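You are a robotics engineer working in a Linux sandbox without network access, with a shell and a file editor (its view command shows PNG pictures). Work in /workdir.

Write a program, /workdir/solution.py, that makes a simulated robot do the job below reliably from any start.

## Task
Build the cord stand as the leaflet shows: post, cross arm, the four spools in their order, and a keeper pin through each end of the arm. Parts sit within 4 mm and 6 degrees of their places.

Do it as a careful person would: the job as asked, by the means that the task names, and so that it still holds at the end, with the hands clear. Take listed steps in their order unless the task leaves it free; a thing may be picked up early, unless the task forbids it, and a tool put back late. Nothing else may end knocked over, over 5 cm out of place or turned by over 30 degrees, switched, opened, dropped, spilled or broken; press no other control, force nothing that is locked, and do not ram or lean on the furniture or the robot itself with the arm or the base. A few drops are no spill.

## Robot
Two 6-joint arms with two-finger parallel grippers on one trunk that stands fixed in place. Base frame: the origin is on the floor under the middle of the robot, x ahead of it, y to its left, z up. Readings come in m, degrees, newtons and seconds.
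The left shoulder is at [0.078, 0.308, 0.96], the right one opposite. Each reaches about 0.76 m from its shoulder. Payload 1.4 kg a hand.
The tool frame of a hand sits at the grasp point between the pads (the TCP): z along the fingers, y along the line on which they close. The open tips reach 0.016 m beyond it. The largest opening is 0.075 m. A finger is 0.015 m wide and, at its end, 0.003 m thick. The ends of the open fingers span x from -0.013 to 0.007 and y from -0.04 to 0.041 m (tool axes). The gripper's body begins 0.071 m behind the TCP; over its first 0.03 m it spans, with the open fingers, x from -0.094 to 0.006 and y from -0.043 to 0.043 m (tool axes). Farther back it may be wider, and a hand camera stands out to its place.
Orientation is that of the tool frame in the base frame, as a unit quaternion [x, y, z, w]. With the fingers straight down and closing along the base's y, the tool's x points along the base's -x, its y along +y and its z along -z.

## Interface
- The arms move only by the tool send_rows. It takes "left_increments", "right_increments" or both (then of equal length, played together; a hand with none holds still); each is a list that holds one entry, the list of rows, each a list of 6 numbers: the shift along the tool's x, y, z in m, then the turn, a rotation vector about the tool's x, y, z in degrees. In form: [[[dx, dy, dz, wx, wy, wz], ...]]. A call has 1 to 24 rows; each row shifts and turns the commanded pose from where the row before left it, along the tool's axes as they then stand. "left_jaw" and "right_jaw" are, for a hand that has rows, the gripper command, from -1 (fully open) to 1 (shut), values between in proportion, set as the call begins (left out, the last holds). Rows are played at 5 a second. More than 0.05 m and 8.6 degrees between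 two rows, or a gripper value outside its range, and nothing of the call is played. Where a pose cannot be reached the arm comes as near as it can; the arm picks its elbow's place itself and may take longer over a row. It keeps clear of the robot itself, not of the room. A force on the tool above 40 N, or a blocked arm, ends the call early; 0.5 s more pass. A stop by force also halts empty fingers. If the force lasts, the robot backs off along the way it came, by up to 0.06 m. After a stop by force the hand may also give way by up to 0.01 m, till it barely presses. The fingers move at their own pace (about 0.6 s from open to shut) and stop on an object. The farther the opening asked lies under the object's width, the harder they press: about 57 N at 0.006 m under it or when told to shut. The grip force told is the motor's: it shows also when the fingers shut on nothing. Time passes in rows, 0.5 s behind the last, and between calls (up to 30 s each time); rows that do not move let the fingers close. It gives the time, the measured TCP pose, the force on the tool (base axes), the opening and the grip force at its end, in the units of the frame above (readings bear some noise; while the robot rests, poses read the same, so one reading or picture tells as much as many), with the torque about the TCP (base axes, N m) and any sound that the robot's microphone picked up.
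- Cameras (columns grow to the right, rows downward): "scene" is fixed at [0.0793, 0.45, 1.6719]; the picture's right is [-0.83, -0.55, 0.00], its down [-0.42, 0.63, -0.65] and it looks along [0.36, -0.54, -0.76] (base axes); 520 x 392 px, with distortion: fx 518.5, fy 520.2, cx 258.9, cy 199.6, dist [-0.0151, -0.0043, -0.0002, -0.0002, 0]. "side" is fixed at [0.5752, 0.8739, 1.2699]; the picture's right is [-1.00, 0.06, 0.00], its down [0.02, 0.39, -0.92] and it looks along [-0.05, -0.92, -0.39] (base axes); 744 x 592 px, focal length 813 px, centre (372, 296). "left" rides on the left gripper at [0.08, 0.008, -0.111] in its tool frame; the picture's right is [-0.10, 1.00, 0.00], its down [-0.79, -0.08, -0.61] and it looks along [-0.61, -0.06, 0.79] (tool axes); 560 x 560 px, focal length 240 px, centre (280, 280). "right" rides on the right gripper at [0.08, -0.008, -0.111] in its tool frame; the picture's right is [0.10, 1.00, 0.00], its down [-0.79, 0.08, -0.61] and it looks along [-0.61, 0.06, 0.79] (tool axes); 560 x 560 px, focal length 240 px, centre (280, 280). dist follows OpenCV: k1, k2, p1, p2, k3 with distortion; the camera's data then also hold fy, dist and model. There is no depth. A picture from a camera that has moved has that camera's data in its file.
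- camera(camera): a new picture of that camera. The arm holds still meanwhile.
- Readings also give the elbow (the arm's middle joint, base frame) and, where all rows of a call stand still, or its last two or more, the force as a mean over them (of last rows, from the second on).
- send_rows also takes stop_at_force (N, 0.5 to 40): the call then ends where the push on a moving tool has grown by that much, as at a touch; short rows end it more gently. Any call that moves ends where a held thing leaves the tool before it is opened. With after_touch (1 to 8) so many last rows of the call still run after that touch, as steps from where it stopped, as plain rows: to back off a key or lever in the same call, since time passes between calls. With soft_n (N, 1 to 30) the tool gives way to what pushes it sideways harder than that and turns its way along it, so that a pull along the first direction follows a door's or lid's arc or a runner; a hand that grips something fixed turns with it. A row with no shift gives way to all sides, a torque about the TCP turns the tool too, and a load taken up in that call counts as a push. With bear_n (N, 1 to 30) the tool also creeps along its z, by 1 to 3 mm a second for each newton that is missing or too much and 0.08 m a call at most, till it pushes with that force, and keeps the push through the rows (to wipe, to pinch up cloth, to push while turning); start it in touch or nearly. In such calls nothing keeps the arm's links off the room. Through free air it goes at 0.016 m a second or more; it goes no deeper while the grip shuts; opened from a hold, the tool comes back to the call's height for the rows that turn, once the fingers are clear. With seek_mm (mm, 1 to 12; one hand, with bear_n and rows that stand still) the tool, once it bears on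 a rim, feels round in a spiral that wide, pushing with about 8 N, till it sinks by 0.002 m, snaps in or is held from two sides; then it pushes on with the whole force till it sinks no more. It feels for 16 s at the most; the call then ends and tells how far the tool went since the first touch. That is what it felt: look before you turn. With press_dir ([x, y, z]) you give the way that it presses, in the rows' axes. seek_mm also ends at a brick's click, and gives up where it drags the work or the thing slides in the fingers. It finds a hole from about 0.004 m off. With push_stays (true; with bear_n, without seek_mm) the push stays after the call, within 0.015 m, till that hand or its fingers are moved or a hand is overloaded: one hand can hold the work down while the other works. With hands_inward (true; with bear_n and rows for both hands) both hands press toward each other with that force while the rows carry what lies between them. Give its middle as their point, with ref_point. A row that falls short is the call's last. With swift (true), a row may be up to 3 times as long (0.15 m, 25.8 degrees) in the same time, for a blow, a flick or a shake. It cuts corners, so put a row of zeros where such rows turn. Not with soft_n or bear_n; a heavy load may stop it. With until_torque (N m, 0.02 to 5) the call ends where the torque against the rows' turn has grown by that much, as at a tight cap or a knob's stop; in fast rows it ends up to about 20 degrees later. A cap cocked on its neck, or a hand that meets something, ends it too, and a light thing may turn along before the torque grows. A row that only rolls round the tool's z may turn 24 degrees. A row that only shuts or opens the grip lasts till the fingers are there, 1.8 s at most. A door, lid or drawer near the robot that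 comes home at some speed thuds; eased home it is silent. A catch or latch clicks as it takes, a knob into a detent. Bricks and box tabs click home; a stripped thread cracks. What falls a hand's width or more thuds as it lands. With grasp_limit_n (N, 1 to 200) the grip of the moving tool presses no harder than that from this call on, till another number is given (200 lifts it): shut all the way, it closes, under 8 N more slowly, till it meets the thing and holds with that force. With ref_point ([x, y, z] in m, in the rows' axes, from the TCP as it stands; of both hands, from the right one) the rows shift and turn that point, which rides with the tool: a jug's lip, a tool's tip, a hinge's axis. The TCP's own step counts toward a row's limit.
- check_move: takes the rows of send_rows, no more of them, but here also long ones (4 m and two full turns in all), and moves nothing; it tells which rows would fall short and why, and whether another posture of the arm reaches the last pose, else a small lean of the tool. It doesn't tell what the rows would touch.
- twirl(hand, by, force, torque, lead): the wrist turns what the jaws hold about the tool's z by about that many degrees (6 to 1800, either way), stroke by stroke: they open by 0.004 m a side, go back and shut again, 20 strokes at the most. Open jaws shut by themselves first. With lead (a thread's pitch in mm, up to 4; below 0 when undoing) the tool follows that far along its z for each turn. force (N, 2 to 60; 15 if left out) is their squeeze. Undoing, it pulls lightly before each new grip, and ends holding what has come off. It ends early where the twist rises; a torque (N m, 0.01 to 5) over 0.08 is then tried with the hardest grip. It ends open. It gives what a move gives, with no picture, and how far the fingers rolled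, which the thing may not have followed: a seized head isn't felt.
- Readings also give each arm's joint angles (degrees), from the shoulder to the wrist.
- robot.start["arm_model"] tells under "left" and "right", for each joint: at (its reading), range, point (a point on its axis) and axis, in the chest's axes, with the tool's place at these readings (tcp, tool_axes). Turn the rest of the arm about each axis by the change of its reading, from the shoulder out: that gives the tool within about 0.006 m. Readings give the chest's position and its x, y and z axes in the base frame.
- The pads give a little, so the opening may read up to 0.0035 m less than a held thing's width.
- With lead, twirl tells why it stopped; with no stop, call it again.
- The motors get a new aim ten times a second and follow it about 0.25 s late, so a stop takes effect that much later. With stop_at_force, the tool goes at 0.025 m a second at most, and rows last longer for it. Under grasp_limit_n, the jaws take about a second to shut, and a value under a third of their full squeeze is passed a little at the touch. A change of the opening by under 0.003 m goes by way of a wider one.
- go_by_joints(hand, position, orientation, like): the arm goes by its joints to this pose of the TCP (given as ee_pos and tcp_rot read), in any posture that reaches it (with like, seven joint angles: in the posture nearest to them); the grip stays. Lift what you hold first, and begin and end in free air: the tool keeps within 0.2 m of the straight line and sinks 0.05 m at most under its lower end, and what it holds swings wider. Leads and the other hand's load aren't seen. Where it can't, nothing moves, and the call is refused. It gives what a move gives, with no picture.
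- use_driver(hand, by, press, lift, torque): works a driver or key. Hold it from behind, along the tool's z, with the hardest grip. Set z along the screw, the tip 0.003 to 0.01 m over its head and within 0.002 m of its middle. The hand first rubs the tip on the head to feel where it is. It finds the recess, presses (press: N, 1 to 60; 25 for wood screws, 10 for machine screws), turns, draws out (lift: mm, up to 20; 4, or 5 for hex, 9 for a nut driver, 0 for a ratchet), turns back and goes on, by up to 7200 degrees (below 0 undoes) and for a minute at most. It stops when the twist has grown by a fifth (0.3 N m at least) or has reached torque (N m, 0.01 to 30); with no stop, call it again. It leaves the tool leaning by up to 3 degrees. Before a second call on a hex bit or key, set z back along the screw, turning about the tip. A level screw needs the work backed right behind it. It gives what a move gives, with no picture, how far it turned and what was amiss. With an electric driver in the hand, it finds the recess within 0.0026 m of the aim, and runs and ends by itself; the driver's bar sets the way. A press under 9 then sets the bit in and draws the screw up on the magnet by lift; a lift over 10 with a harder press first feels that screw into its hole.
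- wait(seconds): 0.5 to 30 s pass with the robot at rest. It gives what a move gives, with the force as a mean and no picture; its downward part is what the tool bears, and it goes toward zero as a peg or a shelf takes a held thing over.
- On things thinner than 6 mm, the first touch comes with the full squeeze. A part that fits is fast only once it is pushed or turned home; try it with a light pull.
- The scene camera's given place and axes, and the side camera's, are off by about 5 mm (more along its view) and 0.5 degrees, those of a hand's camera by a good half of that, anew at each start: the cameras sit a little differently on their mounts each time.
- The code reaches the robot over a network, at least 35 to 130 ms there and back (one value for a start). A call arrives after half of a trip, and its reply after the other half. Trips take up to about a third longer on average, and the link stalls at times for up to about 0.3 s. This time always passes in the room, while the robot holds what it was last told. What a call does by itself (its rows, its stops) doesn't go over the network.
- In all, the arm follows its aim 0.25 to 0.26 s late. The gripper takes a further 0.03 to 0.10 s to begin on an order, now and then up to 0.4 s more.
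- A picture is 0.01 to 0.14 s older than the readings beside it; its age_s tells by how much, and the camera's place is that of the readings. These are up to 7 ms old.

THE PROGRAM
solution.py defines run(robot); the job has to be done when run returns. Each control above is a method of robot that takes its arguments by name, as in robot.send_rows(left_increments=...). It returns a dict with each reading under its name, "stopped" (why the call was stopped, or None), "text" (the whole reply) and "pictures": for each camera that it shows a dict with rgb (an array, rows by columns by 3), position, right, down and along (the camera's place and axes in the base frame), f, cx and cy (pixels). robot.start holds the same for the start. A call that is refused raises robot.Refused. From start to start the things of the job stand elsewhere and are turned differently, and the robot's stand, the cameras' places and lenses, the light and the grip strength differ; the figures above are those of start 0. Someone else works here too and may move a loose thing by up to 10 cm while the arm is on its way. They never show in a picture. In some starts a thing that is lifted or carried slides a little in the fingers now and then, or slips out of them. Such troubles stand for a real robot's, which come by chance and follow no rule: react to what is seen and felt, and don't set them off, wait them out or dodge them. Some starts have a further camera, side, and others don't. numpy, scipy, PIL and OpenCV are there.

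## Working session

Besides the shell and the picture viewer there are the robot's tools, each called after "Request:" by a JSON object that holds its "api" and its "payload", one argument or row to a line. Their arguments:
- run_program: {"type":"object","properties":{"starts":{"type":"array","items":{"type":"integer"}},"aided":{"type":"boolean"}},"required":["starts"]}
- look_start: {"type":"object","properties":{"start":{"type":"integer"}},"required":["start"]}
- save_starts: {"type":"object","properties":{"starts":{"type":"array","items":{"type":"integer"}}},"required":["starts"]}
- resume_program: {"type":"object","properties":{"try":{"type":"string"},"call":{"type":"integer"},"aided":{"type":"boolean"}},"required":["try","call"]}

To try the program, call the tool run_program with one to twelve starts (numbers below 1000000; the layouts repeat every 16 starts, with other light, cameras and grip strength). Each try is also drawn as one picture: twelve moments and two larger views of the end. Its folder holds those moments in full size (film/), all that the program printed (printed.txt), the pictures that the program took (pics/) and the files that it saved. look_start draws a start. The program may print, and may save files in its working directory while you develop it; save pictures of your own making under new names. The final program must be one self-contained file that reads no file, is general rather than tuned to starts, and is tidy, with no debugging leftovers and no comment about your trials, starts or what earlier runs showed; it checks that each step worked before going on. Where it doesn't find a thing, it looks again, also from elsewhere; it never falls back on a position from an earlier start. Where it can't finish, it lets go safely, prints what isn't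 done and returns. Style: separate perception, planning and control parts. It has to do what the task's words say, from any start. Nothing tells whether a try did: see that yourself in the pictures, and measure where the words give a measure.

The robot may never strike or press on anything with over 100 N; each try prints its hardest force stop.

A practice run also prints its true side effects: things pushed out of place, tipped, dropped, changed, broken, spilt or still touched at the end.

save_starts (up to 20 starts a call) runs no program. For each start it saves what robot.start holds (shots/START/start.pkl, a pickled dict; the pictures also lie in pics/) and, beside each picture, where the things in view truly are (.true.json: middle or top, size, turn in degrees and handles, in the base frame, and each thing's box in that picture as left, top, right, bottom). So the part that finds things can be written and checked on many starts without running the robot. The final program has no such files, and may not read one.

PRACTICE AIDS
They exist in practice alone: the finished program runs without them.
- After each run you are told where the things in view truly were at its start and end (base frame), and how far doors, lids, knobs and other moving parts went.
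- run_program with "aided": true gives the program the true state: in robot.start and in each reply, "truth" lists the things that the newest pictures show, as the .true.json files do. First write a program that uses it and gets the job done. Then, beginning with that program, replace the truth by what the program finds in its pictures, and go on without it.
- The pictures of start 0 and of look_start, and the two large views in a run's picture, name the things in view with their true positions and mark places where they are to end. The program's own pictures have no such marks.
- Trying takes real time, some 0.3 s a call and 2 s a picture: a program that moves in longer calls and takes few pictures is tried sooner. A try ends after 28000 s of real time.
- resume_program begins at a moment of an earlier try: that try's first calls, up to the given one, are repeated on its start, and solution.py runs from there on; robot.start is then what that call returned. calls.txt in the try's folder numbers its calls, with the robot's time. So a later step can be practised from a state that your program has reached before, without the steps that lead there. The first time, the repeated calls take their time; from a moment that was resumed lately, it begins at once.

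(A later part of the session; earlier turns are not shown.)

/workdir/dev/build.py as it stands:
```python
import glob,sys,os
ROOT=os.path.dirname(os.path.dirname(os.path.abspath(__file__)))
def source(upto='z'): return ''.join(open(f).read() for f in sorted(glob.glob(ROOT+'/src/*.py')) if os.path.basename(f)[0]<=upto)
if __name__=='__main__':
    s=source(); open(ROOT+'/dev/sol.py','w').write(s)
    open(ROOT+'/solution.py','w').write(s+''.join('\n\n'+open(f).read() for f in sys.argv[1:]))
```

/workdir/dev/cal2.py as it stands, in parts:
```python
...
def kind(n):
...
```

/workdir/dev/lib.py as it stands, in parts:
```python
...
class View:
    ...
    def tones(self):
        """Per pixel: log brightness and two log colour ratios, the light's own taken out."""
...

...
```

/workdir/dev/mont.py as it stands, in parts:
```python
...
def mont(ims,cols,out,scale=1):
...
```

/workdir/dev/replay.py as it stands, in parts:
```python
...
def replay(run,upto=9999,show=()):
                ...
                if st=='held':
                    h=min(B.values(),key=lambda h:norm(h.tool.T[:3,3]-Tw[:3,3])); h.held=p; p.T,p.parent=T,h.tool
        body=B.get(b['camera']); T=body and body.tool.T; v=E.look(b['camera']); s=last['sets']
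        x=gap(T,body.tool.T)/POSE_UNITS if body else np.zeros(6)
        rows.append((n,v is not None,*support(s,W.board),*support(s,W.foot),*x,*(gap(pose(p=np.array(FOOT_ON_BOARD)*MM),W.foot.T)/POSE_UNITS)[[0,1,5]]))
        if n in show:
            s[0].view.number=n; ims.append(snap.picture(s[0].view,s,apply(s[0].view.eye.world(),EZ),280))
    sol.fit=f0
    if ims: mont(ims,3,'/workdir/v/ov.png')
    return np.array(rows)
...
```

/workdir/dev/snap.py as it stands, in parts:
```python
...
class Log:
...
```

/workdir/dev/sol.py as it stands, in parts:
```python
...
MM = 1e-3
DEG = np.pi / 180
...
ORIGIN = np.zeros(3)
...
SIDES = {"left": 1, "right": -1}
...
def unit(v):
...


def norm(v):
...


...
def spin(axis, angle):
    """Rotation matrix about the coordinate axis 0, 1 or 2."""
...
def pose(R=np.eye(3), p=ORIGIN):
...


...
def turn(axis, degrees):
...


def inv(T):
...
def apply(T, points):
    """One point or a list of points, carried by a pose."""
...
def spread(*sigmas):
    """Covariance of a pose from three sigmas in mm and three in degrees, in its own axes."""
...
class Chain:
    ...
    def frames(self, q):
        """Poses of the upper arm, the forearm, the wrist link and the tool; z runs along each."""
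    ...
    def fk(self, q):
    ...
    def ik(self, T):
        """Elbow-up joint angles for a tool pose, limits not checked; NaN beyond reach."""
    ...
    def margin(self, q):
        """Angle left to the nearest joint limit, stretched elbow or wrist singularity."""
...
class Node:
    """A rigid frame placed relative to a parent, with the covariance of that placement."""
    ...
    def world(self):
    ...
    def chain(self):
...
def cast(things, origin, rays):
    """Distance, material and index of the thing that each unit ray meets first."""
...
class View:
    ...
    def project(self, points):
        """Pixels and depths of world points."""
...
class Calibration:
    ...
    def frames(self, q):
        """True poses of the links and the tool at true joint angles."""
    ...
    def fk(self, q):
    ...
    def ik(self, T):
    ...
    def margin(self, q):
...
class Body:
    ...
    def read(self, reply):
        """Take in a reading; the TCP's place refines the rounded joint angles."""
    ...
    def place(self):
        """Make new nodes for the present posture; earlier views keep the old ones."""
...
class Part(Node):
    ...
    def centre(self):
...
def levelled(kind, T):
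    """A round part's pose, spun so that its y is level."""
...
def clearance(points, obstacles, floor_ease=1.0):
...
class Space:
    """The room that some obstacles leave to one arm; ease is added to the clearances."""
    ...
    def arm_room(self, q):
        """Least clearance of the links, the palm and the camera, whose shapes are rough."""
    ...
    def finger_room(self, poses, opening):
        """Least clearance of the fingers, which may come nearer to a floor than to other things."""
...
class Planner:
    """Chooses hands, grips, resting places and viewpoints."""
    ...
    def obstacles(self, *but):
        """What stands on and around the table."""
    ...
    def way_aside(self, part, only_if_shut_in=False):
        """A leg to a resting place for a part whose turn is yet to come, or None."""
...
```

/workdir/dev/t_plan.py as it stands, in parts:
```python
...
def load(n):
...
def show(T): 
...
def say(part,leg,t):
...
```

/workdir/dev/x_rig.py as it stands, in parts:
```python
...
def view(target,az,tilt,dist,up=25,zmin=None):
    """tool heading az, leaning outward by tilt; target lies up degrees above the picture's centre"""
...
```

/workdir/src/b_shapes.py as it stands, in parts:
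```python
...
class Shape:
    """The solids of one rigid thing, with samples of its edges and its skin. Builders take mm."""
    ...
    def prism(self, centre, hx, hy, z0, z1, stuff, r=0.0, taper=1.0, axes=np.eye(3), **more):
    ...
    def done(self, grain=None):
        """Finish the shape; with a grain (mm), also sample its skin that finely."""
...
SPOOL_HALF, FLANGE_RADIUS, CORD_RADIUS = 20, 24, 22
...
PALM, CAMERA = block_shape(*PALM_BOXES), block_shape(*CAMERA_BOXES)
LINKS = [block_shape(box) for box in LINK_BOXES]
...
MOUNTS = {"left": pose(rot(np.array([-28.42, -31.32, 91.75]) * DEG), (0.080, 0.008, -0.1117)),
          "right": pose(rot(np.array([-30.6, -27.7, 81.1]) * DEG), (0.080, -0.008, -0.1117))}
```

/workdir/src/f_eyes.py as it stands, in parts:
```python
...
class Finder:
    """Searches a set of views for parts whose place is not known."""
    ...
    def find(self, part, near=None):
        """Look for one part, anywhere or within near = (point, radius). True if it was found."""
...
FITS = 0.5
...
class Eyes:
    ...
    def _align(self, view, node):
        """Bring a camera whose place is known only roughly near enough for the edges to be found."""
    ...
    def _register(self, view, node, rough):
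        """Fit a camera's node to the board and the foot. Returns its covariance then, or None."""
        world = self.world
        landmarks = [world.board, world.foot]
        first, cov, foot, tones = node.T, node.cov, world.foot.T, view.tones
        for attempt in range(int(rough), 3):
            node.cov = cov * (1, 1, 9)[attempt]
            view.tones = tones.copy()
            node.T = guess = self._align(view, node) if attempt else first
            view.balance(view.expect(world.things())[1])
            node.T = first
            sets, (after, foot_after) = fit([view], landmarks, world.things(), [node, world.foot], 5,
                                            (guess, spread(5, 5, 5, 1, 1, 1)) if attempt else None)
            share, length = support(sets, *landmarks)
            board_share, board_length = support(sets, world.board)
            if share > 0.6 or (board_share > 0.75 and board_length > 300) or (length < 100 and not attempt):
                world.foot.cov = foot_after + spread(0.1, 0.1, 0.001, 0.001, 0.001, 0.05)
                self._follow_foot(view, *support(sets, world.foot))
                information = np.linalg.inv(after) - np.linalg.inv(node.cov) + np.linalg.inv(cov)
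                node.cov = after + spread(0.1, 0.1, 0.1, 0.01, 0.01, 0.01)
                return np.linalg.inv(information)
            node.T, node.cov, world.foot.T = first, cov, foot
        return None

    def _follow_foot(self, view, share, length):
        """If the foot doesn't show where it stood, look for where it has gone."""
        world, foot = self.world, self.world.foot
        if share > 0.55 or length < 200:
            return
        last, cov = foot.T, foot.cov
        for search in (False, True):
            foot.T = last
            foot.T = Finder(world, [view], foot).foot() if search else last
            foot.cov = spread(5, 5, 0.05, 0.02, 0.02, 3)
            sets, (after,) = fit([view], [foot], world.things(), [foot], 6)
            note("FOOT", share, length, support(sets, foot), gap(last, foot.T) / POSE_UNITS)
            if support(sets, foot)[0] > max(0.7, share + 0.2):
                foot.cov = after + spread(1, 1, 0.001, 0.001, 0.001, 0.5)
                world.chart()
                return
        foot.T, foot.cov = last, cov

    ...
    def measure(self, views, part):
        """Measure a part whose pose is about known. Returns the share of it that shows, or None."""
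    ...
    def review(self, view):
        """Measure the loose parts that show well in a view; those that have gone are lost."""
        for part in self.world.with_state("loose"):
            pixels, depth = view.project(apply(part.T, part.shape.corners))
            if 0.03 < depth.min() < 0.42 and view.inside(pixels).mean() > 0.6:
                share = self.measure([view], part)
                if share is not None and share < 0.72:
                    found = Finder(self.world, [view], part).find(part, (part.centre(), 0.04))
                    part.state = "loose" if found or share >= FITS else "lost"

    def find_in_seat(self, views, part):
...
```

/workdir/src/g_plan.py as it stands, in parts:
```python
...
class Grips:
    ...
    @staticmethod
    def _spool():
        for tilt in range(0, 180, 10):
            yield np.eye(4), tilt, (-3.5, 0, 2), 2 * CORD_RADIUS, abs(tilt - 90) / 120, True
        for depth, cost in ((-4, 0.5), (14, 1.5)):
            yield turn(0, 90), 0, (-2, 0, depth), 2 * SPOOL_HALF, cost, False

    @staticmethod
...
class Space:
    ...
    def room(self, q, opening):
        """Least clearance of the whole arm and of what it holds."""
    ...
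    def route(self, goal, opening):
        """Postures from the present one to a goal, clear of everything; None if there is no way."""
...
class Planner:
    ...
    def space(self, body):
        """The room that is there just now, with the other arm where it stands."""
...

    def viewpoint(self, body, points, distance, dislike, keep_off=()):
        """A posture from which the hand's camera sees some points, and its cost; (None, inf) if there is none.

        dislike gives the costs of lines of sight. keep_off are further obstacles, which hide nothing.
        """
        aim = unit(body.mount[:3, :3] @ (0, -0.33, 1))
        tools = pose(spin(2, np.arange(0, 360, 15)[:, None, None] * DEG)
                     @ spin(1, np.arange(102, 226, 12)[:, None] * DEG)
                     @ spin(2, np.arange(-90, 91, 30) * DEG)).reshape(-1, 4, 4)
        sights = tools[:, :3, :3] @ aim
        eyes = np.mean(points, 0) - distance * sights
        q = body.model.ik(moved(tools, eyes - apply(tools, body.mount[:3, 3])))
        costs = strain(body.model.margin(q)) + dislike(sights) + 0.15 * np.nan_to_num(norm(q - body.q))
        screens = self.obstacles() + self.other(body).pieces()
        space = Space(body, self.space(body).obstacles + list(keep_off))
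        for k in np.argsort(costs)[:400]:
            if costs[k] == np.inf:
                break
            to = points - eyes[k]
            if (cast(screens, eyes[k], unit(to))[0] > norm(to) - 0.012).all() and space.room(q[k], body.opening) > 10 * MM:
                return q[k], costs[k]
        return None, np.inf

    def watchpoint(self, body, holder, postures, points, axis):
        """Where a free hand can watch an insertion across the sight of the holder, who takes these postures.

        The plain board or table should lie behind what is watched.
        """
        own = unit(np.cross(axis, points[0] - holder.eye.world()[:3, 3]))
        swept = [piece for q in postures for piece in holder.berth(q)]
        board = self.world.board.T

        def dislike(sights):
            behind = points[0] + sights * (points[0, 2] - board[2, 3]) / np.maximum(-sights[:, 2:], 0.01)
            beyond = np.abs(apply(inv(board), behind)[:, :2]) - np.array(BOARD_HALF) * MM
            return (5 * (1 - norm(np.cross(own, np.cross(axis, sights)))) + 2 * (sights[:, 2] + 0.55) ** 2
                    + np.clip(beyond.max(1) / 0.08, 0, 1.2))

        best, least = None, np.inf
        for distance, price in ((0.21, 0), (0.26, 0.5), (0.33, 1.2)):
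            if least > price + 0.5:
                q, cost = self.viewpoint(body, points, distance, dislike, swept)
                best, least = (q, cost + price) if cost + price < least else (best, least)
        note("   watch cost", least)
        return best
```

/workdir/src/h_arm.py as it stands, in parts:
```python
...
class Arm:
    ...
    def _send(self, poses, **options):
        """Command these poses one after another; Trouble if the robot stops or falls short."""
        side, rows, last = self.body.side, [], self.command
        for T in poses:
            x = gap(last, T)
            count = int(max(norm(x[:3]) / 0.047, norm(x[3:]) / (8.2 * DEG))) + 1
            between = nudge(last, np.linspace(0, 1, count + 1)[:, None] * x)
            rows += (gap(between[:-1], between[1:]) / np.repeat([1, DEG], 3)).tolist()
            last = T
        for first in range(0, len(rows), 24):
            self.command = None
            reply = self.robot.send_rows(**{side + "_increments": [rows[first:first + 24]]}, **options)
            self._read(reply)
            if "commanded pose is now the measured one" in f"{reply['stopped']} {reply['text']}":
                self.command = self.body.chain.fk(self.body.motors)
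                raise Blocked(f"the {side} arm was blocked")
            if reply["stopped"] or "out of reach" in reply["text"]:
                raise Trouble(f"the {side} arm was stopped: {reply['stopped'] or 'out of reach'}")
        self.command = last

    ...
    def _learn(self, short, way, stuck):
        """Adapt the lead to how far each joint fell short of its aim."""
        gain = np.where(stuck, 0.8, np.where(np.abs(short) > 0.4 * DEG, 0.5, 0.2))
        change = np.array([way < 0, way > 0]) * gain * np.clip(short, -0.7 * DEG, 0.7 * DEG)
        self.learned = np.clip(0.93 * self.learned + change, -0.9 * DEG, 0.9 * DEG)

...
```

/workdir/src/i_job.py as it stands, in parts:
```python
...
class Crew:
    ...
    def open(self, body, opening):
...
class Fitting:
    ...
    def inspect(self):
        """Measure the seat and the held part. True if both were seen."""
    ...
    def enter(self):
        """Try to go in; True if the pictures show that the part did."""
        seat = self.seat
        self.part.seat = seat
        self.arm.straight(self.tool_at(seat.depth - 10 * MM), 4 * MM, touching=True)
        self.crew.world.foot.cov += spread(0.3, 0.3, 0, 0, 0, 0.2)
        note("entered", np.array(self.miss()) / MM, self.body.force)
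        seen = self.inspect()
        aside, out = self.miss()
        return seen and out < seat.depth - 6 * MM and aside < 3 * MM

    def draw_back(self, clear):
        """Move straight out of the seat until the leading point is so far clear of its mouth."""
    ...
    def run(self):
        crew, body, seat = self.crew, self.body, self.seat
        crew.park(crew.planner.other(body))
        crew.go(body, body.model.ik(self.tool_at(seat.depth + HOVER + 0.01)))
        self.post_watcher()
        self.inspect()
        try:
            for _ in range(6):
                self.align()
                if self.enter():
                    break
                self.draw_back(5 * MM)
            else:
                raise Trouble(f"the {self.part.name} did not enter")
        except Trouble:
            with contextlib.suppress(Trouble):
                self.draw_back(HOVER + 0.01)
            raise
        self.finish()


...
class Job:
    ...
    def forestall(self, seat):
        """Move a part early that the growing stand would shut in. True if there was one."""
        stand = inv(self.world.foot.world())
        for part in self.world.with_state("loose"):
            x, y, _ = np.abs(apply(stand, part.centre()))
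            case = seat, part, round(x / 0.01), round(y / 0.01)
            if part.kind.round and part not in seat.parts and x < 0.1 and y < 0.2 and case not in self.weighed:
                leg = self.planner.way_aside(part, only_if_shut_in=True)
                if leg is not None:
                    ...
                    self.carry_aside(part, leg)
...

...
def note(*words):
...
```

```bash
cd /workdir; cat > dev/ed.py <<'E'
def sub(f,a,b,n=1):
    p='/workdir/src/'+f; s=open(p).read(); assert s.count(a)>=1,(f,a); assert n==0 or s.count(a)==n,(f,a,s.count(a)); open(p,'w').write(s.replace(a,b))
E
cd dev; python - <<'E'
from ed import sub
sub('h_arm.py','''            if "commanded pose is now the measured one" in f"{reply['stopped']} {reply['text']}":
                self.command = self.body.chain.fk(self.body.motors)
                raise''','''            if "commanded pose is now the measured one" in f"{reply['stopped']} {reply['text']}":
                raise''')
sub('h_arm.py','''        """Adapt the lead to how far each joint fell short of its aim."""
''','''        """Adapt the lead to how far each joint fell short of its aim; more than friction explains needs a new anchor."""
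        if np.abs(short).max() > 1.6 * DEG:
            self.learned, self.command = np.zeros((2, 6)), None
            note("ANCHOR", short / DEG)
            return
''')
sub('f_eyes.py','''        for attempt in range(int(rough), 3):
            node.cov = cov * (1, 1, 9)[attempt]
            view.tones = tones.copy()
            node.T = guess = self._align(view, node) if attempt else first
''','''        searches = [(1, 0.6), (9, 0.6)]
        for wider, need in searches if rough else [(0, 0.6), *searches, (0, 0.35)]:
            node.cov = cov * max(wider, 1)
            view.tones = tones.copy()
            node.T = guess = self._align(view, node) if wider else first
''')
sub('f_eyes.py','spread(5, 5, 5, 1, 1, 1)) if attempt else None)','spread(5, 5, 5, 1, 1, 1)) if wider else None)')
sub('f_eyes.py','if share > 0.6 or (board_share > 0.75 and board_length > 300) or (length < 100 and not attempt):','if share > need or (board_share > 0.75 and board_length > 300) or (length < 100 and not wider):')
sub('f_eyes.py','''        if share > 0.55 or length < 200:''','''        if share > 0.5 or length < 300:''')
sub('f_eyes.py','max(0.7, share + 0.2):','0.75:')
sub('f_eyes.py','''        """Measure the loose parts that show well in a view; those that have gone are lost."""''','''        """Measure the loose parts that show well in a view; those that have gone are lost.

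        From afar, a part that shows where it was is left as it was.
        """''')
sub('f_eyes.py','''                share = self.measure([view], part)
                if share is not None and share < 0.72:
                    found = Finder(self.world, [view], part).find(part, (part.centre(), 0.04))
                    part.state = "loose" if found or share >= FITS else "lost"
''','''                before, centre = (part.T, part.cov), part.centre()
                share = self.measure([view], part)
                if share is not None and share < 0.72:
                    found = Finder(self.world, [view], part).find(part, (part.centre(), 0.04))
                    part.state = "loose" if found or share >= FITS else "lost"
                if depth.min() > 0.22 and norm(part.centre() - centre) < 3 * MM and not part.kind.long:
                    part.T, part.cov = before
'''.replace(' and not part.kind.long',''))
sub('i_job.py','return seen and out < seat.depth - 6 * MM and aside < 3 * MM','return seen and out < seat.depth - 6 * MM and aside < 5 * MM')
sub('i_job.py','''                self.draw_back(5 * MM)
            else:''','''                self.draw_back(5 * MM)
                self.inspect()
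            else:''')
sub('g_plan.py','''        for k in np.argsort(costs)[:400]:
            if costs[k] == np.inf:
                break
            to = points - eyes[k]
            if (cast(screens, eyes[k], unit(to))[0] > norm(to) - 0.012).all() and space.room(q[k], body.opening) > 10 * MM:
                return q[k], costs[k]
        return None, np.inf
''','''        no_path = []
        for k in np.argsort(costs)[:400]:
            if costs[k] >= limit or len(no_path) > 2:
                break
            to = points - eyes[k]
            if (all(norm(q[k] - tried) > 0.7 for tried in no_path)
                    and (cast(screens, eyes[k], unit(to))[0] > norm(to) - 0.012).all()
                    and space.room(q[k], body.opening) > 10 * MM):
                if self.space(body).route(q[k], body.opening) is not None:
                    return q[k], costs[k]
                no_path.append(q[k])
        return None, np.inf
''')
sub('g_plan.py','def viewpoint(self, body, points, distance, dislike, keep_off=()):','def viewpoint(self, body, points, distance, dislike, keep_off=(), limit=np.inf):')
sub('g_plan.py','''        dislike gives the costs of lines of sight. keep_off are further obstacles, which hide nothing.''','''        dislike gives the costs of lines of sight, which have to stay under the limit. keep_off are
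        further obstacles, which hide nothing.''')
sub('g_plan.py','''                q, cost = self.viewpoint(body, points, distance, dislike, swept)
                best, least = (q, cost + price) if cost + price < least else (best, least)''','''                q, cost = self.viewpoint(body, points, distance, dislike, swept, least - price)
                best, least = (best, least) if q is None else (q, cost + price)''')
E
cd ..; python dev/build.py dev/tail.py; cat dev/t_plan.py; ls shots; cat shots/0/pics/000_scene.true.json 2>/dev/null | head -50 || ls shots/0
```

```text
import sys; sys.path.insert(0,'dev')
from t_start import *
def load(n):
    for m in (n,n+16,n-16):
        try: d=pickle.load(open(f'v/world{m}.pkl','rb'))
        except FileNotFoundError: continue
        if all(s=='loose' for s,_ in d['parts']): break
    robot=Still(n); W=World(); B={h:Body(robot.start,h) for h in SIDES}
    W.board.T=pose(p=d['bt'])
    for p,(s,T) in zip(W.parts,d['parts']):
        p.state,p.T=s,W.board.T@T
        if s=='loose' and not any(norm(p.T[:3,3]-S[:3,3])<.006 for S in W.sockets(p)): p.T=W.set_down(p.T,p.shape)
    return W,B
def show(T): 
    z=T[:3,2]; return f"tilt {np.degrees(np.arccos(-z[2])):3.0f} az {np.degrees(np.arctan2(z[1],z[0])):4.0f}"
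def say(part,leg,t):
    print(f"   {part.name:12s} {leg.body.side:5s} {'fit ' if leg.final else 'park'} cost {leg.cost:4.1f} w {leg.width*1000:.0f} take[{show(leg.take.tool)} open {(leg.take.opening-leg.width)*1000:2.0f} c {leg.take.cost:.1f}] give[{show(leg.give.tool)} open {(leg.give.opening-leg.width)*1000:2.0f} c {leg.give.cost:.1f}] {time.time()-t:.1f}s",flush=True)
def simulate(W,B):
    P=Planner(W,B)
    for seat in P.seats:
        stand=inv(W.foot.world())
        for part in W.with_state('loose'):
            x,y,_=np.abs(apply(stand,part.centre())); t=time.time()
            if part.kind.round and part not in seat.parts and x<.1 and y<.2 and P.seats.index(seat)<3:
                leg=P.way_aside(part,True)
                if leg: print('  early before',seat.name); say(part,leg,t); part.T=leg.target
        for k in range(4):
            t=time.time(); opts=[(p,P.way(p,seat)) for p in seat.parts if p.state=='loose']
            good=[o for o in opts if o[1]]
            if not opts: print('   missing'); break
            if not good: part=opts[0][0]; print(f'   {part.name:12s} NO WAY {time.time()-t:.1f}s',(inv(W.board.T)@part.T)[:3,3]*1000); break
            part,leg=min(good,key=lambda o:o[1].cost)
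            if leg.cost>2.5 or not leg.final: say(part,leg,t)
            part.T=leg.target
            if leg.final: break
        if opts: part.state='built'; part.parent=seat.base; part.T=seat.T; part.seat=seat
if __name__=='__main__':
  for n in map(int,sys.argv[1:]):
    W,B=load(n); print('layout',n,W.board.T[:2,3]); simulate(W,B)
0
1
10
11
12
13
14
15
16
17
18
19
2
20
21
22
23
24
25
26
27
28
29
3
30
31
4
5
6
7
8
9
{"time_s": 0.0, "things": [{"name": "stand post", "centre": [0.45, -0.225, 0.811], "size": [0.022, 0.022, 0.124], "yaw": -90.0, "tilt": 0, "foot_top_z": [0.749, 0.873], "box": [279, 163, 294, 204]}, {"name": "cross arm", "centre": [0.635, -0.197, 0.768], "size": [0.248, 0.034, 0.038], "yaw": -179.0, "tilt": 0, "foot_top_z": [0.749, 0.787], "box": [171, 149, 258, 193]}, {"name": "black cord spool", "centre": [0.591, 0.049, 0.773], "size": [0.04, 0.048, 0.048], "yaw": 60.0, "tilt": 0, "foot_top_z": [0.749, 0.797], "box": [146, 237, 173, 265]}, {"name": "red cord spool", "centre": [0.393, 0.108, 0.768], "size": [0.04, 0.048, 0.048], "yaw": 19.0, "tilt": 15, "foot_top_z": [0.74, 0.796], "box": [205, 306, 234, 338]}, {"name": "green cord spool", "centre": [0.694, -0.068, 0.764], "size": [0.04, 0.048, 0.048], "yaw": -98.0, "tilt": 0, "foot_top_z": [0.74, 0.788], "box": [145, 184, 173, 211]}, {"name": "blue cord spool", "centre": [0.505, 0.204, 0.773], "size": [0.04, 0.048, 0.048], "yaw": -49.0, "tilt": 0, "foot_top_z": [0.749, 0.797], "box": [126, 313, 153, 345]}, {"name": "keeper pin", "centre": [0.504, -0.272, 0.756], "size": [0.013, 0.013, 0.038], "yaw": 132.0, "tilt": 90, "foot_top_z": [0.749, 0.762], "box": [269, 177, 280, 182]}, {"name": "keeper pin", "centre": [0.512, -0.405, 0.756], "size": [0.013, 0.013, 0.038], "yaw": 158.0, "tilt": 90, "foot_top_z":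 [0.749, 0.762], "box": [295, 142, 308, 150]}]}
```

View /workdir/start0/pics/000_scene.png

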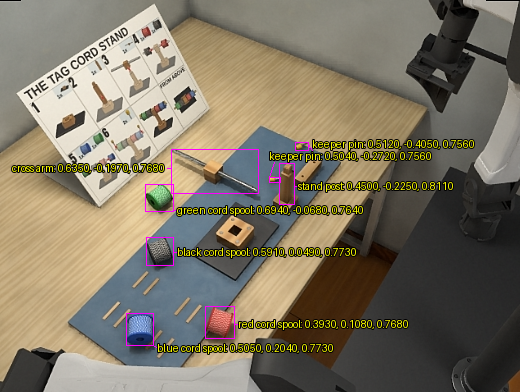

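```bash
cd /workdir; cat > dev/t0.py <<'E'
from t_plan import *
np.set_printoptions(precision=3,suppress=True,linewidth=200)
W,B=load(0); P=Planner(W,B); part=W.spools[3]; print(part.T, W.board.T[:3,3])
c=B['right'].chain; print(c.base,c.shoulder,c.upper,c.fore,c.wrist,c.tcp,c.elbow_offset/DEG)
for h in B:
  for tilt in range(0,91,10):
    ok=[]
    for az in range(-90,91,10):
        T=pose(spin(2,az*DEG)@spin(1,(180-tilt)*DEG)@spin(2,np.arange(0,360,15)*DEG),part.centre())
        m=B[h].model.margin(B[h].model.ik(T)).max()
        if m>0: ok.append((az,int(m/DEG)))
    print(h,tilt,ok)
E
python dev/t0.py
```

```text
[[-0.006 -0.991  0.137  0.695]
 [-0.066  0.137  0.988 -0.068]
 [-0.998 -0.003 -0.066  0.765]
 [ 0.     0.     0.     1.   ]] [ 0.525 -0.075  0.749]
[ 0.06 -0.3   0.96] 0.020014244741000633 0.26396554699430014 0.2522746320976408 0.07401070262129396 [ 0.044 -0.     0.166] -13.766741840850553
left 0 []
left 10 []
left 20 []
left 30 []
left 40 []
left 50 []
left 60 [(-60, 0), (-50, 4), (-40, 5), (-30, 2), (-20, 6), (-10, 4), (0, 0)]
left 70 [(-60, 6), (-50, 8), (-40, 9), (-30, 6), (-20, 9), (-10, 8), (0, 6)]
left 80 [(-60, 6), (-50, 9), (-40, 9), (-30, 8), (-20, 9), (-10, 9), (0, 6)]
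left 90 [(-60, 2), (-50, 6), (-40, 8), (-30, 8), (-20, 8), (-10, 6), (0, 2)]
right 0 []
right 10 []
right 20 []
right 30 []
right 40 [(-10, 3), (0, 9), (10, 8), (20, 9), (30, 8), (40, 9), (50, 3)]
right 50 [(-20, 10), (-10, 14), (0, 15), (10, 17), (20, 15), (30, 17), (40, 15), (50, 14), (60, 10)]
right 60 [(-30, 7), (-20, 15), (-10, 19), (0, 21), (10, 22), (20, 20), (30, 22), (40, 21), (50, 19), (60, 15), (70, 7)]
right 70 [(-30, 12), (-20, 19), (-10, 22), (0, 23), (10, 24), (20, 22), (30, 24), (40, 23), (50, 22), (60, 19), (70, 13)]
right 80 [(-40, 2), (-30, 13), (-20, 19), (-10, 22), (0, 24), (10, 24), (20, 23), (30, 24), (40, 24), (50, 22), (60, 19), (70, 13), (80, 2)]
right 90 [(-30, 11), (-20, 17), (-10, 20), (0, 22), (10, 22), (20, 22), (30, 22), (40, 22), (50, 20), (60, 17), (70, 11)]
```

```bash
cd /workdir; cat > dev/t0.py <<'E'
from t_plan import *
np.set_printoptions(precision=3,suppress=True,linewidth=200)
W,B=load(0); P=Planner(W,B); part=W.spools[3]
t=time.time(); leg=P.way_aside(part,True); print(leg and say(part,leg,t))
G=P.grips['spool']; body=B['right']; place=levelled(part.kind,part.T)
for late in (0,1):
  if late:
    for s in P.seats[:5]: p=s.parts[0]; p.state='built'; p.parent=s.base; p.T=s.T; p.seat=s
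  obst=P.obstacles(part); sp=Space(body,obst)
  for g in range(len(G.T)):
    for k,tw in enumerate(part.kind.twins):
        tool=place@tw@G.T[g]; q=body.model.ik(tool); m=body.model.margin(q)
        if m>0*DEG and tool[2,2]<-.5:
            f=sp.finger_room(tool[None],G.width[g]+5*MM)
            if f>-2*MM:
              _,fo,wr,_=body.model.frames(q)
              print(late,g,k,G.width[g],show(tool),'m %.1f'%(m/DEG),'finger %.1f'%(f/MM),'arm %.1f'%(sp.arm_room(q[None])/MM),[round(clearance(apply(T,S.probes)[None],obst)/MM,1) for T,S in ((fo,LINKS[1]),(wr,LINKS[2]),(tool,PALM),(tool,CAMERA))])
E
python dev/t0.py
```

```text
None
0 12 33 0.044 tilt  39 az   38 m 2.1 finger 3.4 arm -8.3 [np.float64(25.0), np.float64(25.0), np.float64(-0.3), np.float64(25.0)]
0 13 33 0.044 tilt  45 az   49 m 0.5 finger 6.1 arm -21.3 [np.float64(24.9), np.float64(25.0), np.float64(-13.3), np.float64(25.0)]
1 12 33 0.044 tilt  39 az   38 m 2.1 finger 3.4 arm -8.7 [np.float64(-0.7), np.float64(25.0), np.float64(12.2), np.float64(25.0)]
1 13 33 0.044 tilt  45 az   49 m 0.5 finger 6.1 arm -12.1 [np.float64(3.0), np.float64(25.0), np.float64(-4.1), np.float64(25.0)]
```

```bash
cd /workdir; cat > dev/t0.py <<'E'
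from t_plan import *
np.set_printoptions(precision=3,suppress=True,linewidth=200)
W,B=load(0); P=Planner(W,B); part=W.spools[3]
G=P.grips['spool']; body=B['right']; place=levelled(part.kind,part.T); print(G.width)
for late in (0,1):
  if late:
    for s in P.seats[:5]: p=s.parts[0]; p.state='built'; p.parent=s.base; p.T=s.T; p.seat=s
  obst=P.obstacles(part); sp=Space(body,obst)
  for g in np.flatnonzero(G.width<.041):
    for k,tw in enumerate(part.kind.twins):
        tool=place@tw@G.T[g]; q=body.model.ik(tool); m=body.model.margin(q)
        if not np.isnan(q).any() and tool[2,2]<-.4 and m>-40*DEG:
              f=sp.finger_room(tool[None],G.width[g]+5*MM)
              _,fo,wr,_=body.model.frames(q)
              print(late,g,k,show(tool),np.round(q/DEG),'m %.1f'%(m/DEG),'finger %.1f'%(f/MM),'arm %.1f'%(sp.arm_room(q[None])/MM),np.array([round(clearance(apply(T,S.probes)[None],obst)/MM,1) for T,S in ((fo,LINKS[1]),(wr,LINKS[2]),(tool,PALM),(tool,CAMERA))]))
E
python dev/t0.py
```

```text
[0.044 0.044 0.044 0.044 0.044 0.044 0.044 0.044 0.044 0.044 0.044 0.044 0.044 0.044 0.044 0.044 0.044 0.044 0.04  0.04 ]
0 18 3 tilt  60 az  -10 [ 26.  79.  44.   2. 121.  16.] m 7.6 finger 25.0 arm -21.9 [ 25.   25.   25.  -13.9]
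0 18 58 tilt  50 az  -11 [  28.   78.   54.    4.  119. -157.] m -39.4 finger 25.0 arm -15.9 [25.  22.1 -7.9 25. ]
0 18 59 tilt  40 az  -12 [  27.   82.   39.   26.  114. -154.] m -35.5 finger 25.0 arm -5.8 [25.  25.   2.2 25. ]
0 19 3 tilt  60 az  -10 [ 27.  74.  53.  -1. 122.  17.] m 12.4 finger 25.0 arm -13.0 [25. 25. 25. -5.]
0 19 4 tilt  50 az  -11 [ 26.  85.  23.  28. 118.  21.] m -2.6 finger 25.0 arm -1.3 [25.  25.  25.   6.7]
0 19 58 tilt  50 az  -11 [  29.   74.   61.    2.  120. -157.] m -38.7 finger 25.0 arm -11.6 [25.  25.  -3.6 25. ]
0 19 59 tilt  40 az  -12 [  28.   76.   47.   24.  115. -153.] m -34.8 finger 25.0 arm 7.9 [25.  25.  15.9 25. ]
1 18 3 tilt  60 az  -10 [ 26.  79.  44.   2. 121.  16.] m 7.6 finger 25.0 arm -21.9 [-13.9  -8.3  22.6 -13.9]
1 18 58 tilt  50 az  -11 [  28.   78.   54.    4.  119. -157.] m -39.4 finger 25.0 arm -19.1 [-11.1 -10.8  -7.9  25. ]
1 18 59 tilt  40 az  -12 [  27.   82.   39.   26.  114. -154.] m -35.5 finger 25.0 arm -20.5 [-12.5  -9.5   2.2  25. ]
1 19 3 tilt  60 az  -10 [ 27.  74.  53.  -1. 122.  17.] m 12.4 finger 25.0 arm -18.2 [-10.2  -6.6   9.6  -5. ]
1 19 4 tilt  50 az  -11 [ 26.  85.  23.  28. 118.  21.] m -2.6 finger 25.0 arm -1.3 [11.2 24.4 25.   6.7]
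1 19 58 tilt  50 az  -11 [  29.   74.   61.    2.  120. -157.] m -38.7 finger 25.0 arm -23.3 [-12.7 -15.3  -3.8  25. ]
1 19 59 tilt  40 az  -12 [  28.   76.   47.   24.  115. -153.] m -34.8 finger 25.0 arm -18.6 [-10.6  -6.1  -4.7  25. ]
```

```bash
cd /workdir/dev; python - <<'E'
from ed import sub
sub('g_plan.py','''    def _spool():
''','''    def _spool():
        """By the cord, or, only to carry it, by both end faces; at the edge of reach only by their rims."""
''')
sub('g_plan.py','''        for depth, cost in ((-4, 0.5), (14, 1.5)):
            yield turn(0, 90), 0, (-2, 0, depth), 2 * SPOOL_HALF, cost, False
''','''        for tilt, x, short, cost in ((0, -2, -4, 0.5), (0, -2, 14, 1.5), (0, 0, 25, 3), (5, 0, 25, 3), (0, 9, 22, 4), (5, 9, 22, 4)):
            yield turn(0, 90), tilt, (x, 0, short), 2 * SPOOL_HALF, cost, False
''')
sub('i_job.py','part not in seat.parts and x < 0.1 and y < 0.2 and case','part not in seat.parts and x > -0.1 and abs(y) < 0.2 and case')
sub('i_job.py','x, y, _ = np.abs(apply(stand, part.centre()))','x, y, _ = apply(stand, part.centre())')
E
cd ..; sed -i 's/x,y,_=np.abs(apply(stand,part.centre()))/x,y,_=apply(stand,part.centre())/; s/x<.1 and y<.2 and/x>-.1 and abs(y)<.2 and/' dev/t_plan.py; python dev/build.py dev/tail.py; python dev/t0.py | grep -v "m -[1-9][0-9]"; (python dev/t_plan.py 0 1 2 3 4 5 6 7 > v/p1.txt 2>&1 & python dev/t_plan.py 8 9 10 11 12 13 14 15 > v/p2.txt 2>&1; wait); cat v/p1.txt v/p2.txt
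```

```text
[0.044 0.044 0.044 0.044 0.044 0.044 0.044 0.044 0.044 0.044 0.044 0.044 0.044 0.044 0.044 0.044 0.044 0.044 0.04  0.04  0.04  0.04  0.04  0.04 ]
0 19 4 tilt  50 az  -11 [ 26.  85.  23.  28. 118.  21.] m -2.6 finger 25.0 arm -1.3 [25.  25.  25.   6.7]
0 20 4 tilt  50 az  -11 [ 27.  79.  33.  25. 118.  21.] m 2.0 finger 25.0 arm -2.1 [25.  25.  25.   5.9]
0 21 3 tilt  55 az  -11 [ 27.  73.  48.  10. 120.  19.] m 9.7 finger 25.0 arm -9.8 [25.  25.  25.  -1.8]
0 22 3 tilt  60 az  -10 [ 27.  72.  54.   0. 122.  17.] m 12.7 finger 25.0 arm -8.9 [25.  25.  25.  -0.9]
0 22 4 tilt  50 az  -11 [ 26.  86.  17.  33. 118.  21.] m -5.8 finger 25.0 arm 5.5 [25.  25.  25.  13.5]
0 23 3 tilt  55 az  -11 [ 27.  75.  43.  13. 120.  19.] m 7.2 finger 25.0 arm -2.2 [25.  25.  25.   5.8]
1 19 4 tilt  50 az  -11 [ 26.  85.  23.  28. 118.  21.] m -2.6 finger 25.0 arm -1.3 [11.2 24.4 25.   6.7]
1 20 4 tilt  50 az  -11 [ 27.  79.  33.  25. 118.  21.] m 2.0 finger 25.0 arm -2.1 [19.9 25.  25.   5.9]
1 21 3 tilt  55 az  -11 [ 27.  73.  48.  10. 120.  19.] m 9.7 finger 25.0 arm -9.8 [ 4.7  6.1 11.4 -1.8]
1 22 4 tilt  50 az  -11 [ 26.  86.  17.  33. 118.  21.] m -5.8 finger 25.0 arm 5.5 [19.3 25.  25.  13.5]
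1 23 3 tilt  55 az  -11 [ 27.  75.  43.  13. 120.  19.] m 7.2 finger 25.0 arm -2.2 [10.8 14.7 18.4  5.8]
layout 0 [ 0.53 -0.07]
  early before post
   black spool  left  park cost  3.9 w 44 take[tilt  20 az  -30 open 13 c 0.3] give[tilt  10 az  -90 open 20 c 0.0] 2.0s
   green spool  NO WAY 0.0s [169.58   7.16  16.17]
   keeper pin   right fit  cost  4.6 w 13 take[tilt  36 az   66 open 20 c 0.0] give[tilt  60 az  -30 open  5 c 3.8] 2.3s
layout 1 [ 0.47 -0.03]
   keeper pin   right fit  cost  6.3 w 13 take[tilt  26 az  133 open  8 c 1.2] give[tilt  60 az  -10 open  5 c 4.3] 4.5s
layout 2 [0.47 0.03]
layout 3 [0.42 0.03]
   keeper pin   right fit  cost  5.1 w 13 take[tilt  33 az   79 open 20 c 0.0] give[tilt  60 az  120 open 20 c 3.9] 3.8s
layout 4 [0.42 0.03]
  early before post
   keeper pin   right park cost  7.2 w 4 take[tilt  13 az  144 open 13 c 0.4] give[tilt  10 az -150 open 20 c 0.0] 7.6s
   blue spool   left  fit  cost  2.7 w 44 take[tilt  22 az  -44 open  8 c 2.7] give[tilt  41 az  -15 open 20 c 0.0] 0.3s
   keeper pin   right park cost  5.2 w 13 take[tilt   0 az   30 open 20 c 0.0] give[tilt   0 az  -15 open 20 c 0.0] 5.2s
layout 5 [ 0.47 -0.12]
  early before post
   keeper pin   right park cost  4.5 w 13 take[tilt   2 az   24 open 20 c 0.2] give[tilt   0 az  -90 open 20 c 0.0] 7.2s
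   keeper pin   right fit  cost  4.0 w 13 take[tilt  40 az   90 open 20 c 0.0] give[tilt  50 az  -30 open  5 c 2.9] 2.8s
layout 6 [ 0.42 -0.03]
   blue spool   left  fit  cost  2.6 w 44 take[tilt  31 az  -43 open 20 c 0.0] give[tilt  41 az  -49 open 20 c 2.0] 0.2s
   keeper pin   right park cost  6.4 w 4 take[tilt  19 az   75 open 20 c 0.0] give[tilt  20 az   90 open 20 c 0.0] 4.6s
layout 7 [0.53 0.03]
   keeper pin   right fit  cost  7.1 w 13 take[tilt  11 az  151 open 20 c 0.0] give[tilt  80 az   -0 open  5 c 6.3] 4.3s
layout 8 [0.42 0.03]
   black spool  left  fit  cost  2.6 w 44 take[tilt  50 az -103 open 20 c 2.2] give[tilt  61 az  -62 open 20 c 0.0] 0.2s
   keeper pin   right park cost  4.2 w 13 take[tilt  31 az  104 open 20 c 0.0] give[tilt  30 az   90 open 20 c 0.0] 4.2s
layout 9 [0.42 0.07]
layout 10 [0.53 0.07]
   blue spool   left  park cost  4.6 w 44 take[tilt  41 az  -11 open 20 c 0.0] give[tilt  40 az  -50 open 20 c 0.0] 1.3s
   keeper pin   right fit  cost  5.7 w 13 take[tilt   2 az -179 open 20 c 3.6] give[tilt  90 az   70 open 20 c 1.1] 9.9s
   keeper pin   right park cost 11.8 w 4 take[tilt  51 az   40 open 20 c 1.2] give[tilt  50 az   60 open 20 c 0.6] 9.5s
   keeper pin   left  fit  cost  3.1 w 13 take[tilt  30 az -120 open  8 c 2.5] give[tilt  60 az  -70 open 20 c 0.1] 1.2s
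layout 11 [ 0.53 -0.07]
layout 12 [0.42 0.07]
  early before cross arm
   keeper pin   right park cost  8.0 w 13 take[tilt  24 az  -62 open  8 c 4.3] give[tilt  20 az  -60 open 20 c 0.0] 7.3s
   keeper pin   right park cost  4.5 w 13 take[tilt   0 az  102 open 20 c 0.0] give[tilt   0 az  120 open 20 c 0.0] 3.2s
layout 13 [ 0.47 -0.03]
   keeper pin   right park cost  6.4 w 4 take[tilt  35 az   64 open 20 c 0.1] give[tilt  30 az   60 open 20 c 0.0] 10.1s
   keeper pin   right park cost 11.3 w 4 take[tilt   9 az   89 open  8 c 1.6] give[tilt  14 az  -15 open  8 c 2.0] 10.7s
layout 14 [0.42 0.03]
  early before post
   keeper pin   right park cost 11.1 w 4 take[tilt  45 az  -27 open  5 c 4.8] give[tilt  40 az  -60 open 20 c 0.0] 9.0s
   keeper pin   right park cost 10.4 w 4 take[tilt  35 az   44 open  5 c 3.9] give[tilt  30 az   90 open 20 c 0.0] 6.3s
layout 15 [ 0.42 -0.12]
  early before post
   keeper pin   right park cost  8.7 w 13 take[tilt  17 az -147 open  5 c 4.2] give[tilt  20 az   90 open 20 c 0.0] 4.7s
   keeper pin   right fit  cost  4.5 w 13 take[tilt  28 az  -97 open 20 c 0.0] give[tilt  60 az  -30 open  5 c 3.7] 3.5s
```

```bash
cd /workdir; cat > dev/wire.py <<'E'
from snap import *
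def wire(view,im,node,M,col,shape=None):
    for s in (shape or node.shape).solids:
        P=s.hull.points; p,d=view.project(apply(node.world(),P))
        if d.min()<.03: continue
        h=cv2.convexHull(np.float32(p*M[0]+M[1]))[:,0]; cv2.polylines(im,[np.int32(h*16)],True,col,1,cv2.LINE_AA,4)
if __name__=='__main__':
  ims=[]; seen=[]
  for run in sys.argv[1:]:
    L=Log(run)
    for d in L.snaps:
        for k,(n,eye,t0,robot) in enumerate(d['views']):
            if L.pics[n]['name'] not in SIDES: continue
            T=[T for T,j in robot if j==6][0]; rel=inv(T)@eye; loc=apply(inv(eye),apply(T,(.085,0,-.118)))
            if loc[2]>.05 and norm(loc)<.36 and np.abs(loc[:2]/loc[2]).max()<1.05 and loc[1]/loc[2]<.2 and all(norm(rel[:3,3]-r)>.07 for r in seen):
                seen.append(rel[:3,3]); W,V,p=L.load(d); v=V[k]; c=v.project(apply(T,(.06,0,-.118)))[0]; r=240*.075/loc[2]; s=200/r
                im=cv2.warpAffine(np.uint8(255*(v.rgb/255)**.6)[...,::-1].copy(),np.array([[s,0,200-c[0]*s],[0,s,200-c[1]*s]]),(400,400),flags=cv2.INTER_CUBIC)
                for node in v.robot[:7]:
                    if node.shape is CAMERA: wire(v,im,node,(s,200-c*s),(0,255,0))
                cv2.putText(im,f'{run[-2:]} {n} {L.pics[n]["name"]} {np.round(unit(rel[:3,3]-(.085,0,-.118)),1)}',(4,16),0,.5,(0,255,255),1); ims.append(im)
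  mont(ims[:16],4,'/workdir/v/ov.png'); print(len(ims))
E
python dev/wire.py 011_start43 011_start50
```

```text
7
```

View /workdir/v/ov.png

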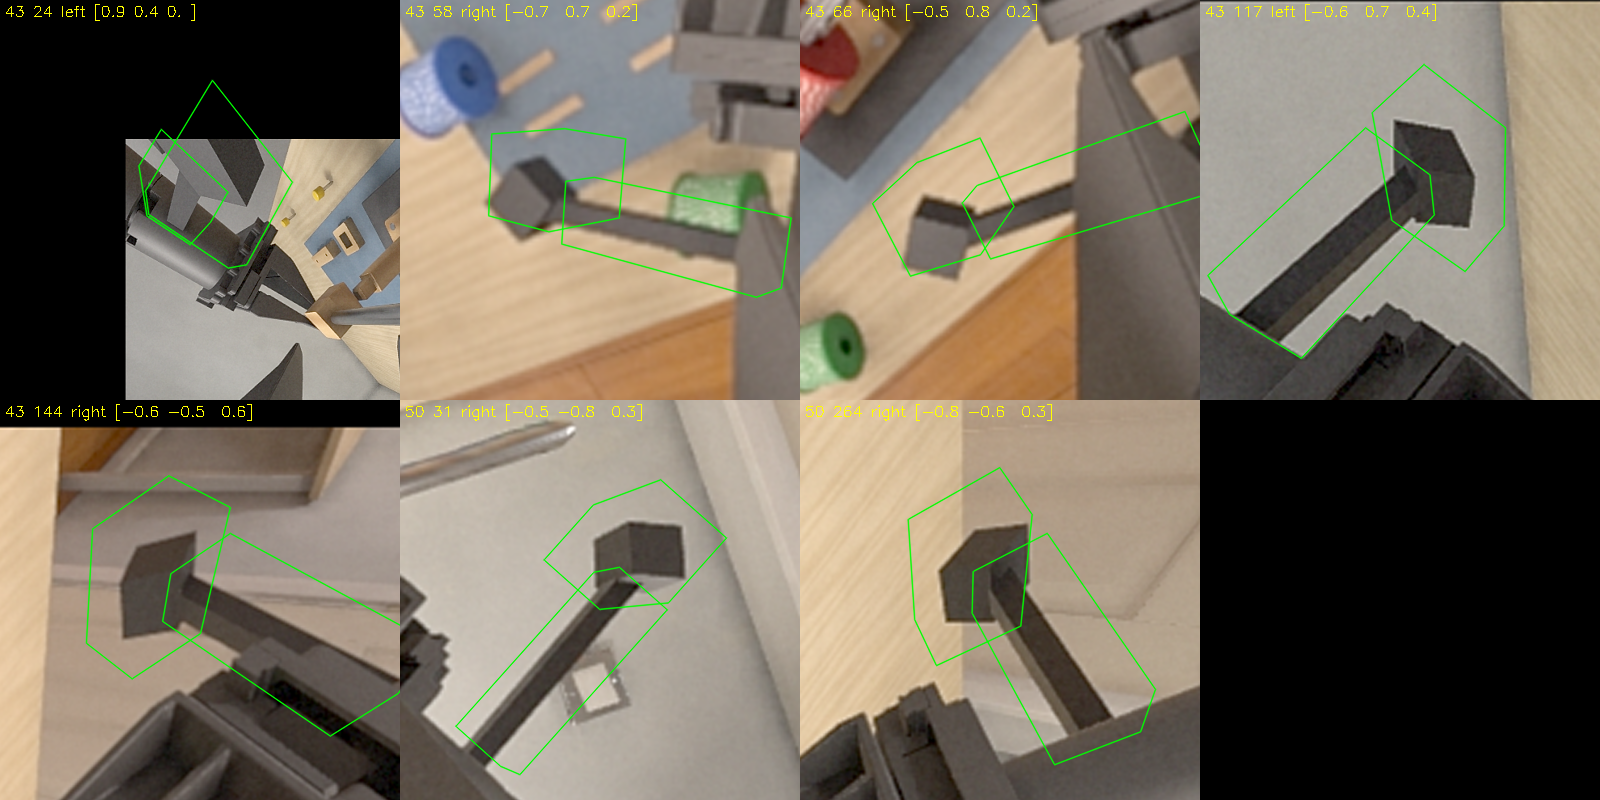

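```bash
cd /workdir; cat > dev/w2.py <<'E'
import re
s=open('/workdir/dev/wire.py').read()
s=s.replace("wire(v,im,node,(s,200-c*s),(0,255,0))","""S=Shape(10); S.prism(ORIGIN,10,10,-17,-1,HAND); o='left' if L.pics[n]['name']=='right' else 'right'; wire(v,im,Node(node.T@MOUNTS[o]),(s,200-c*s),(0,255,0),S.done())""").replace('.075/loc','.045/loc').replace('(.06,0,-.118)','(.08,0,-.118)')
exec(s)
E
cd dev; python w2.py 011_start43 011_start50
```

```text
7
```

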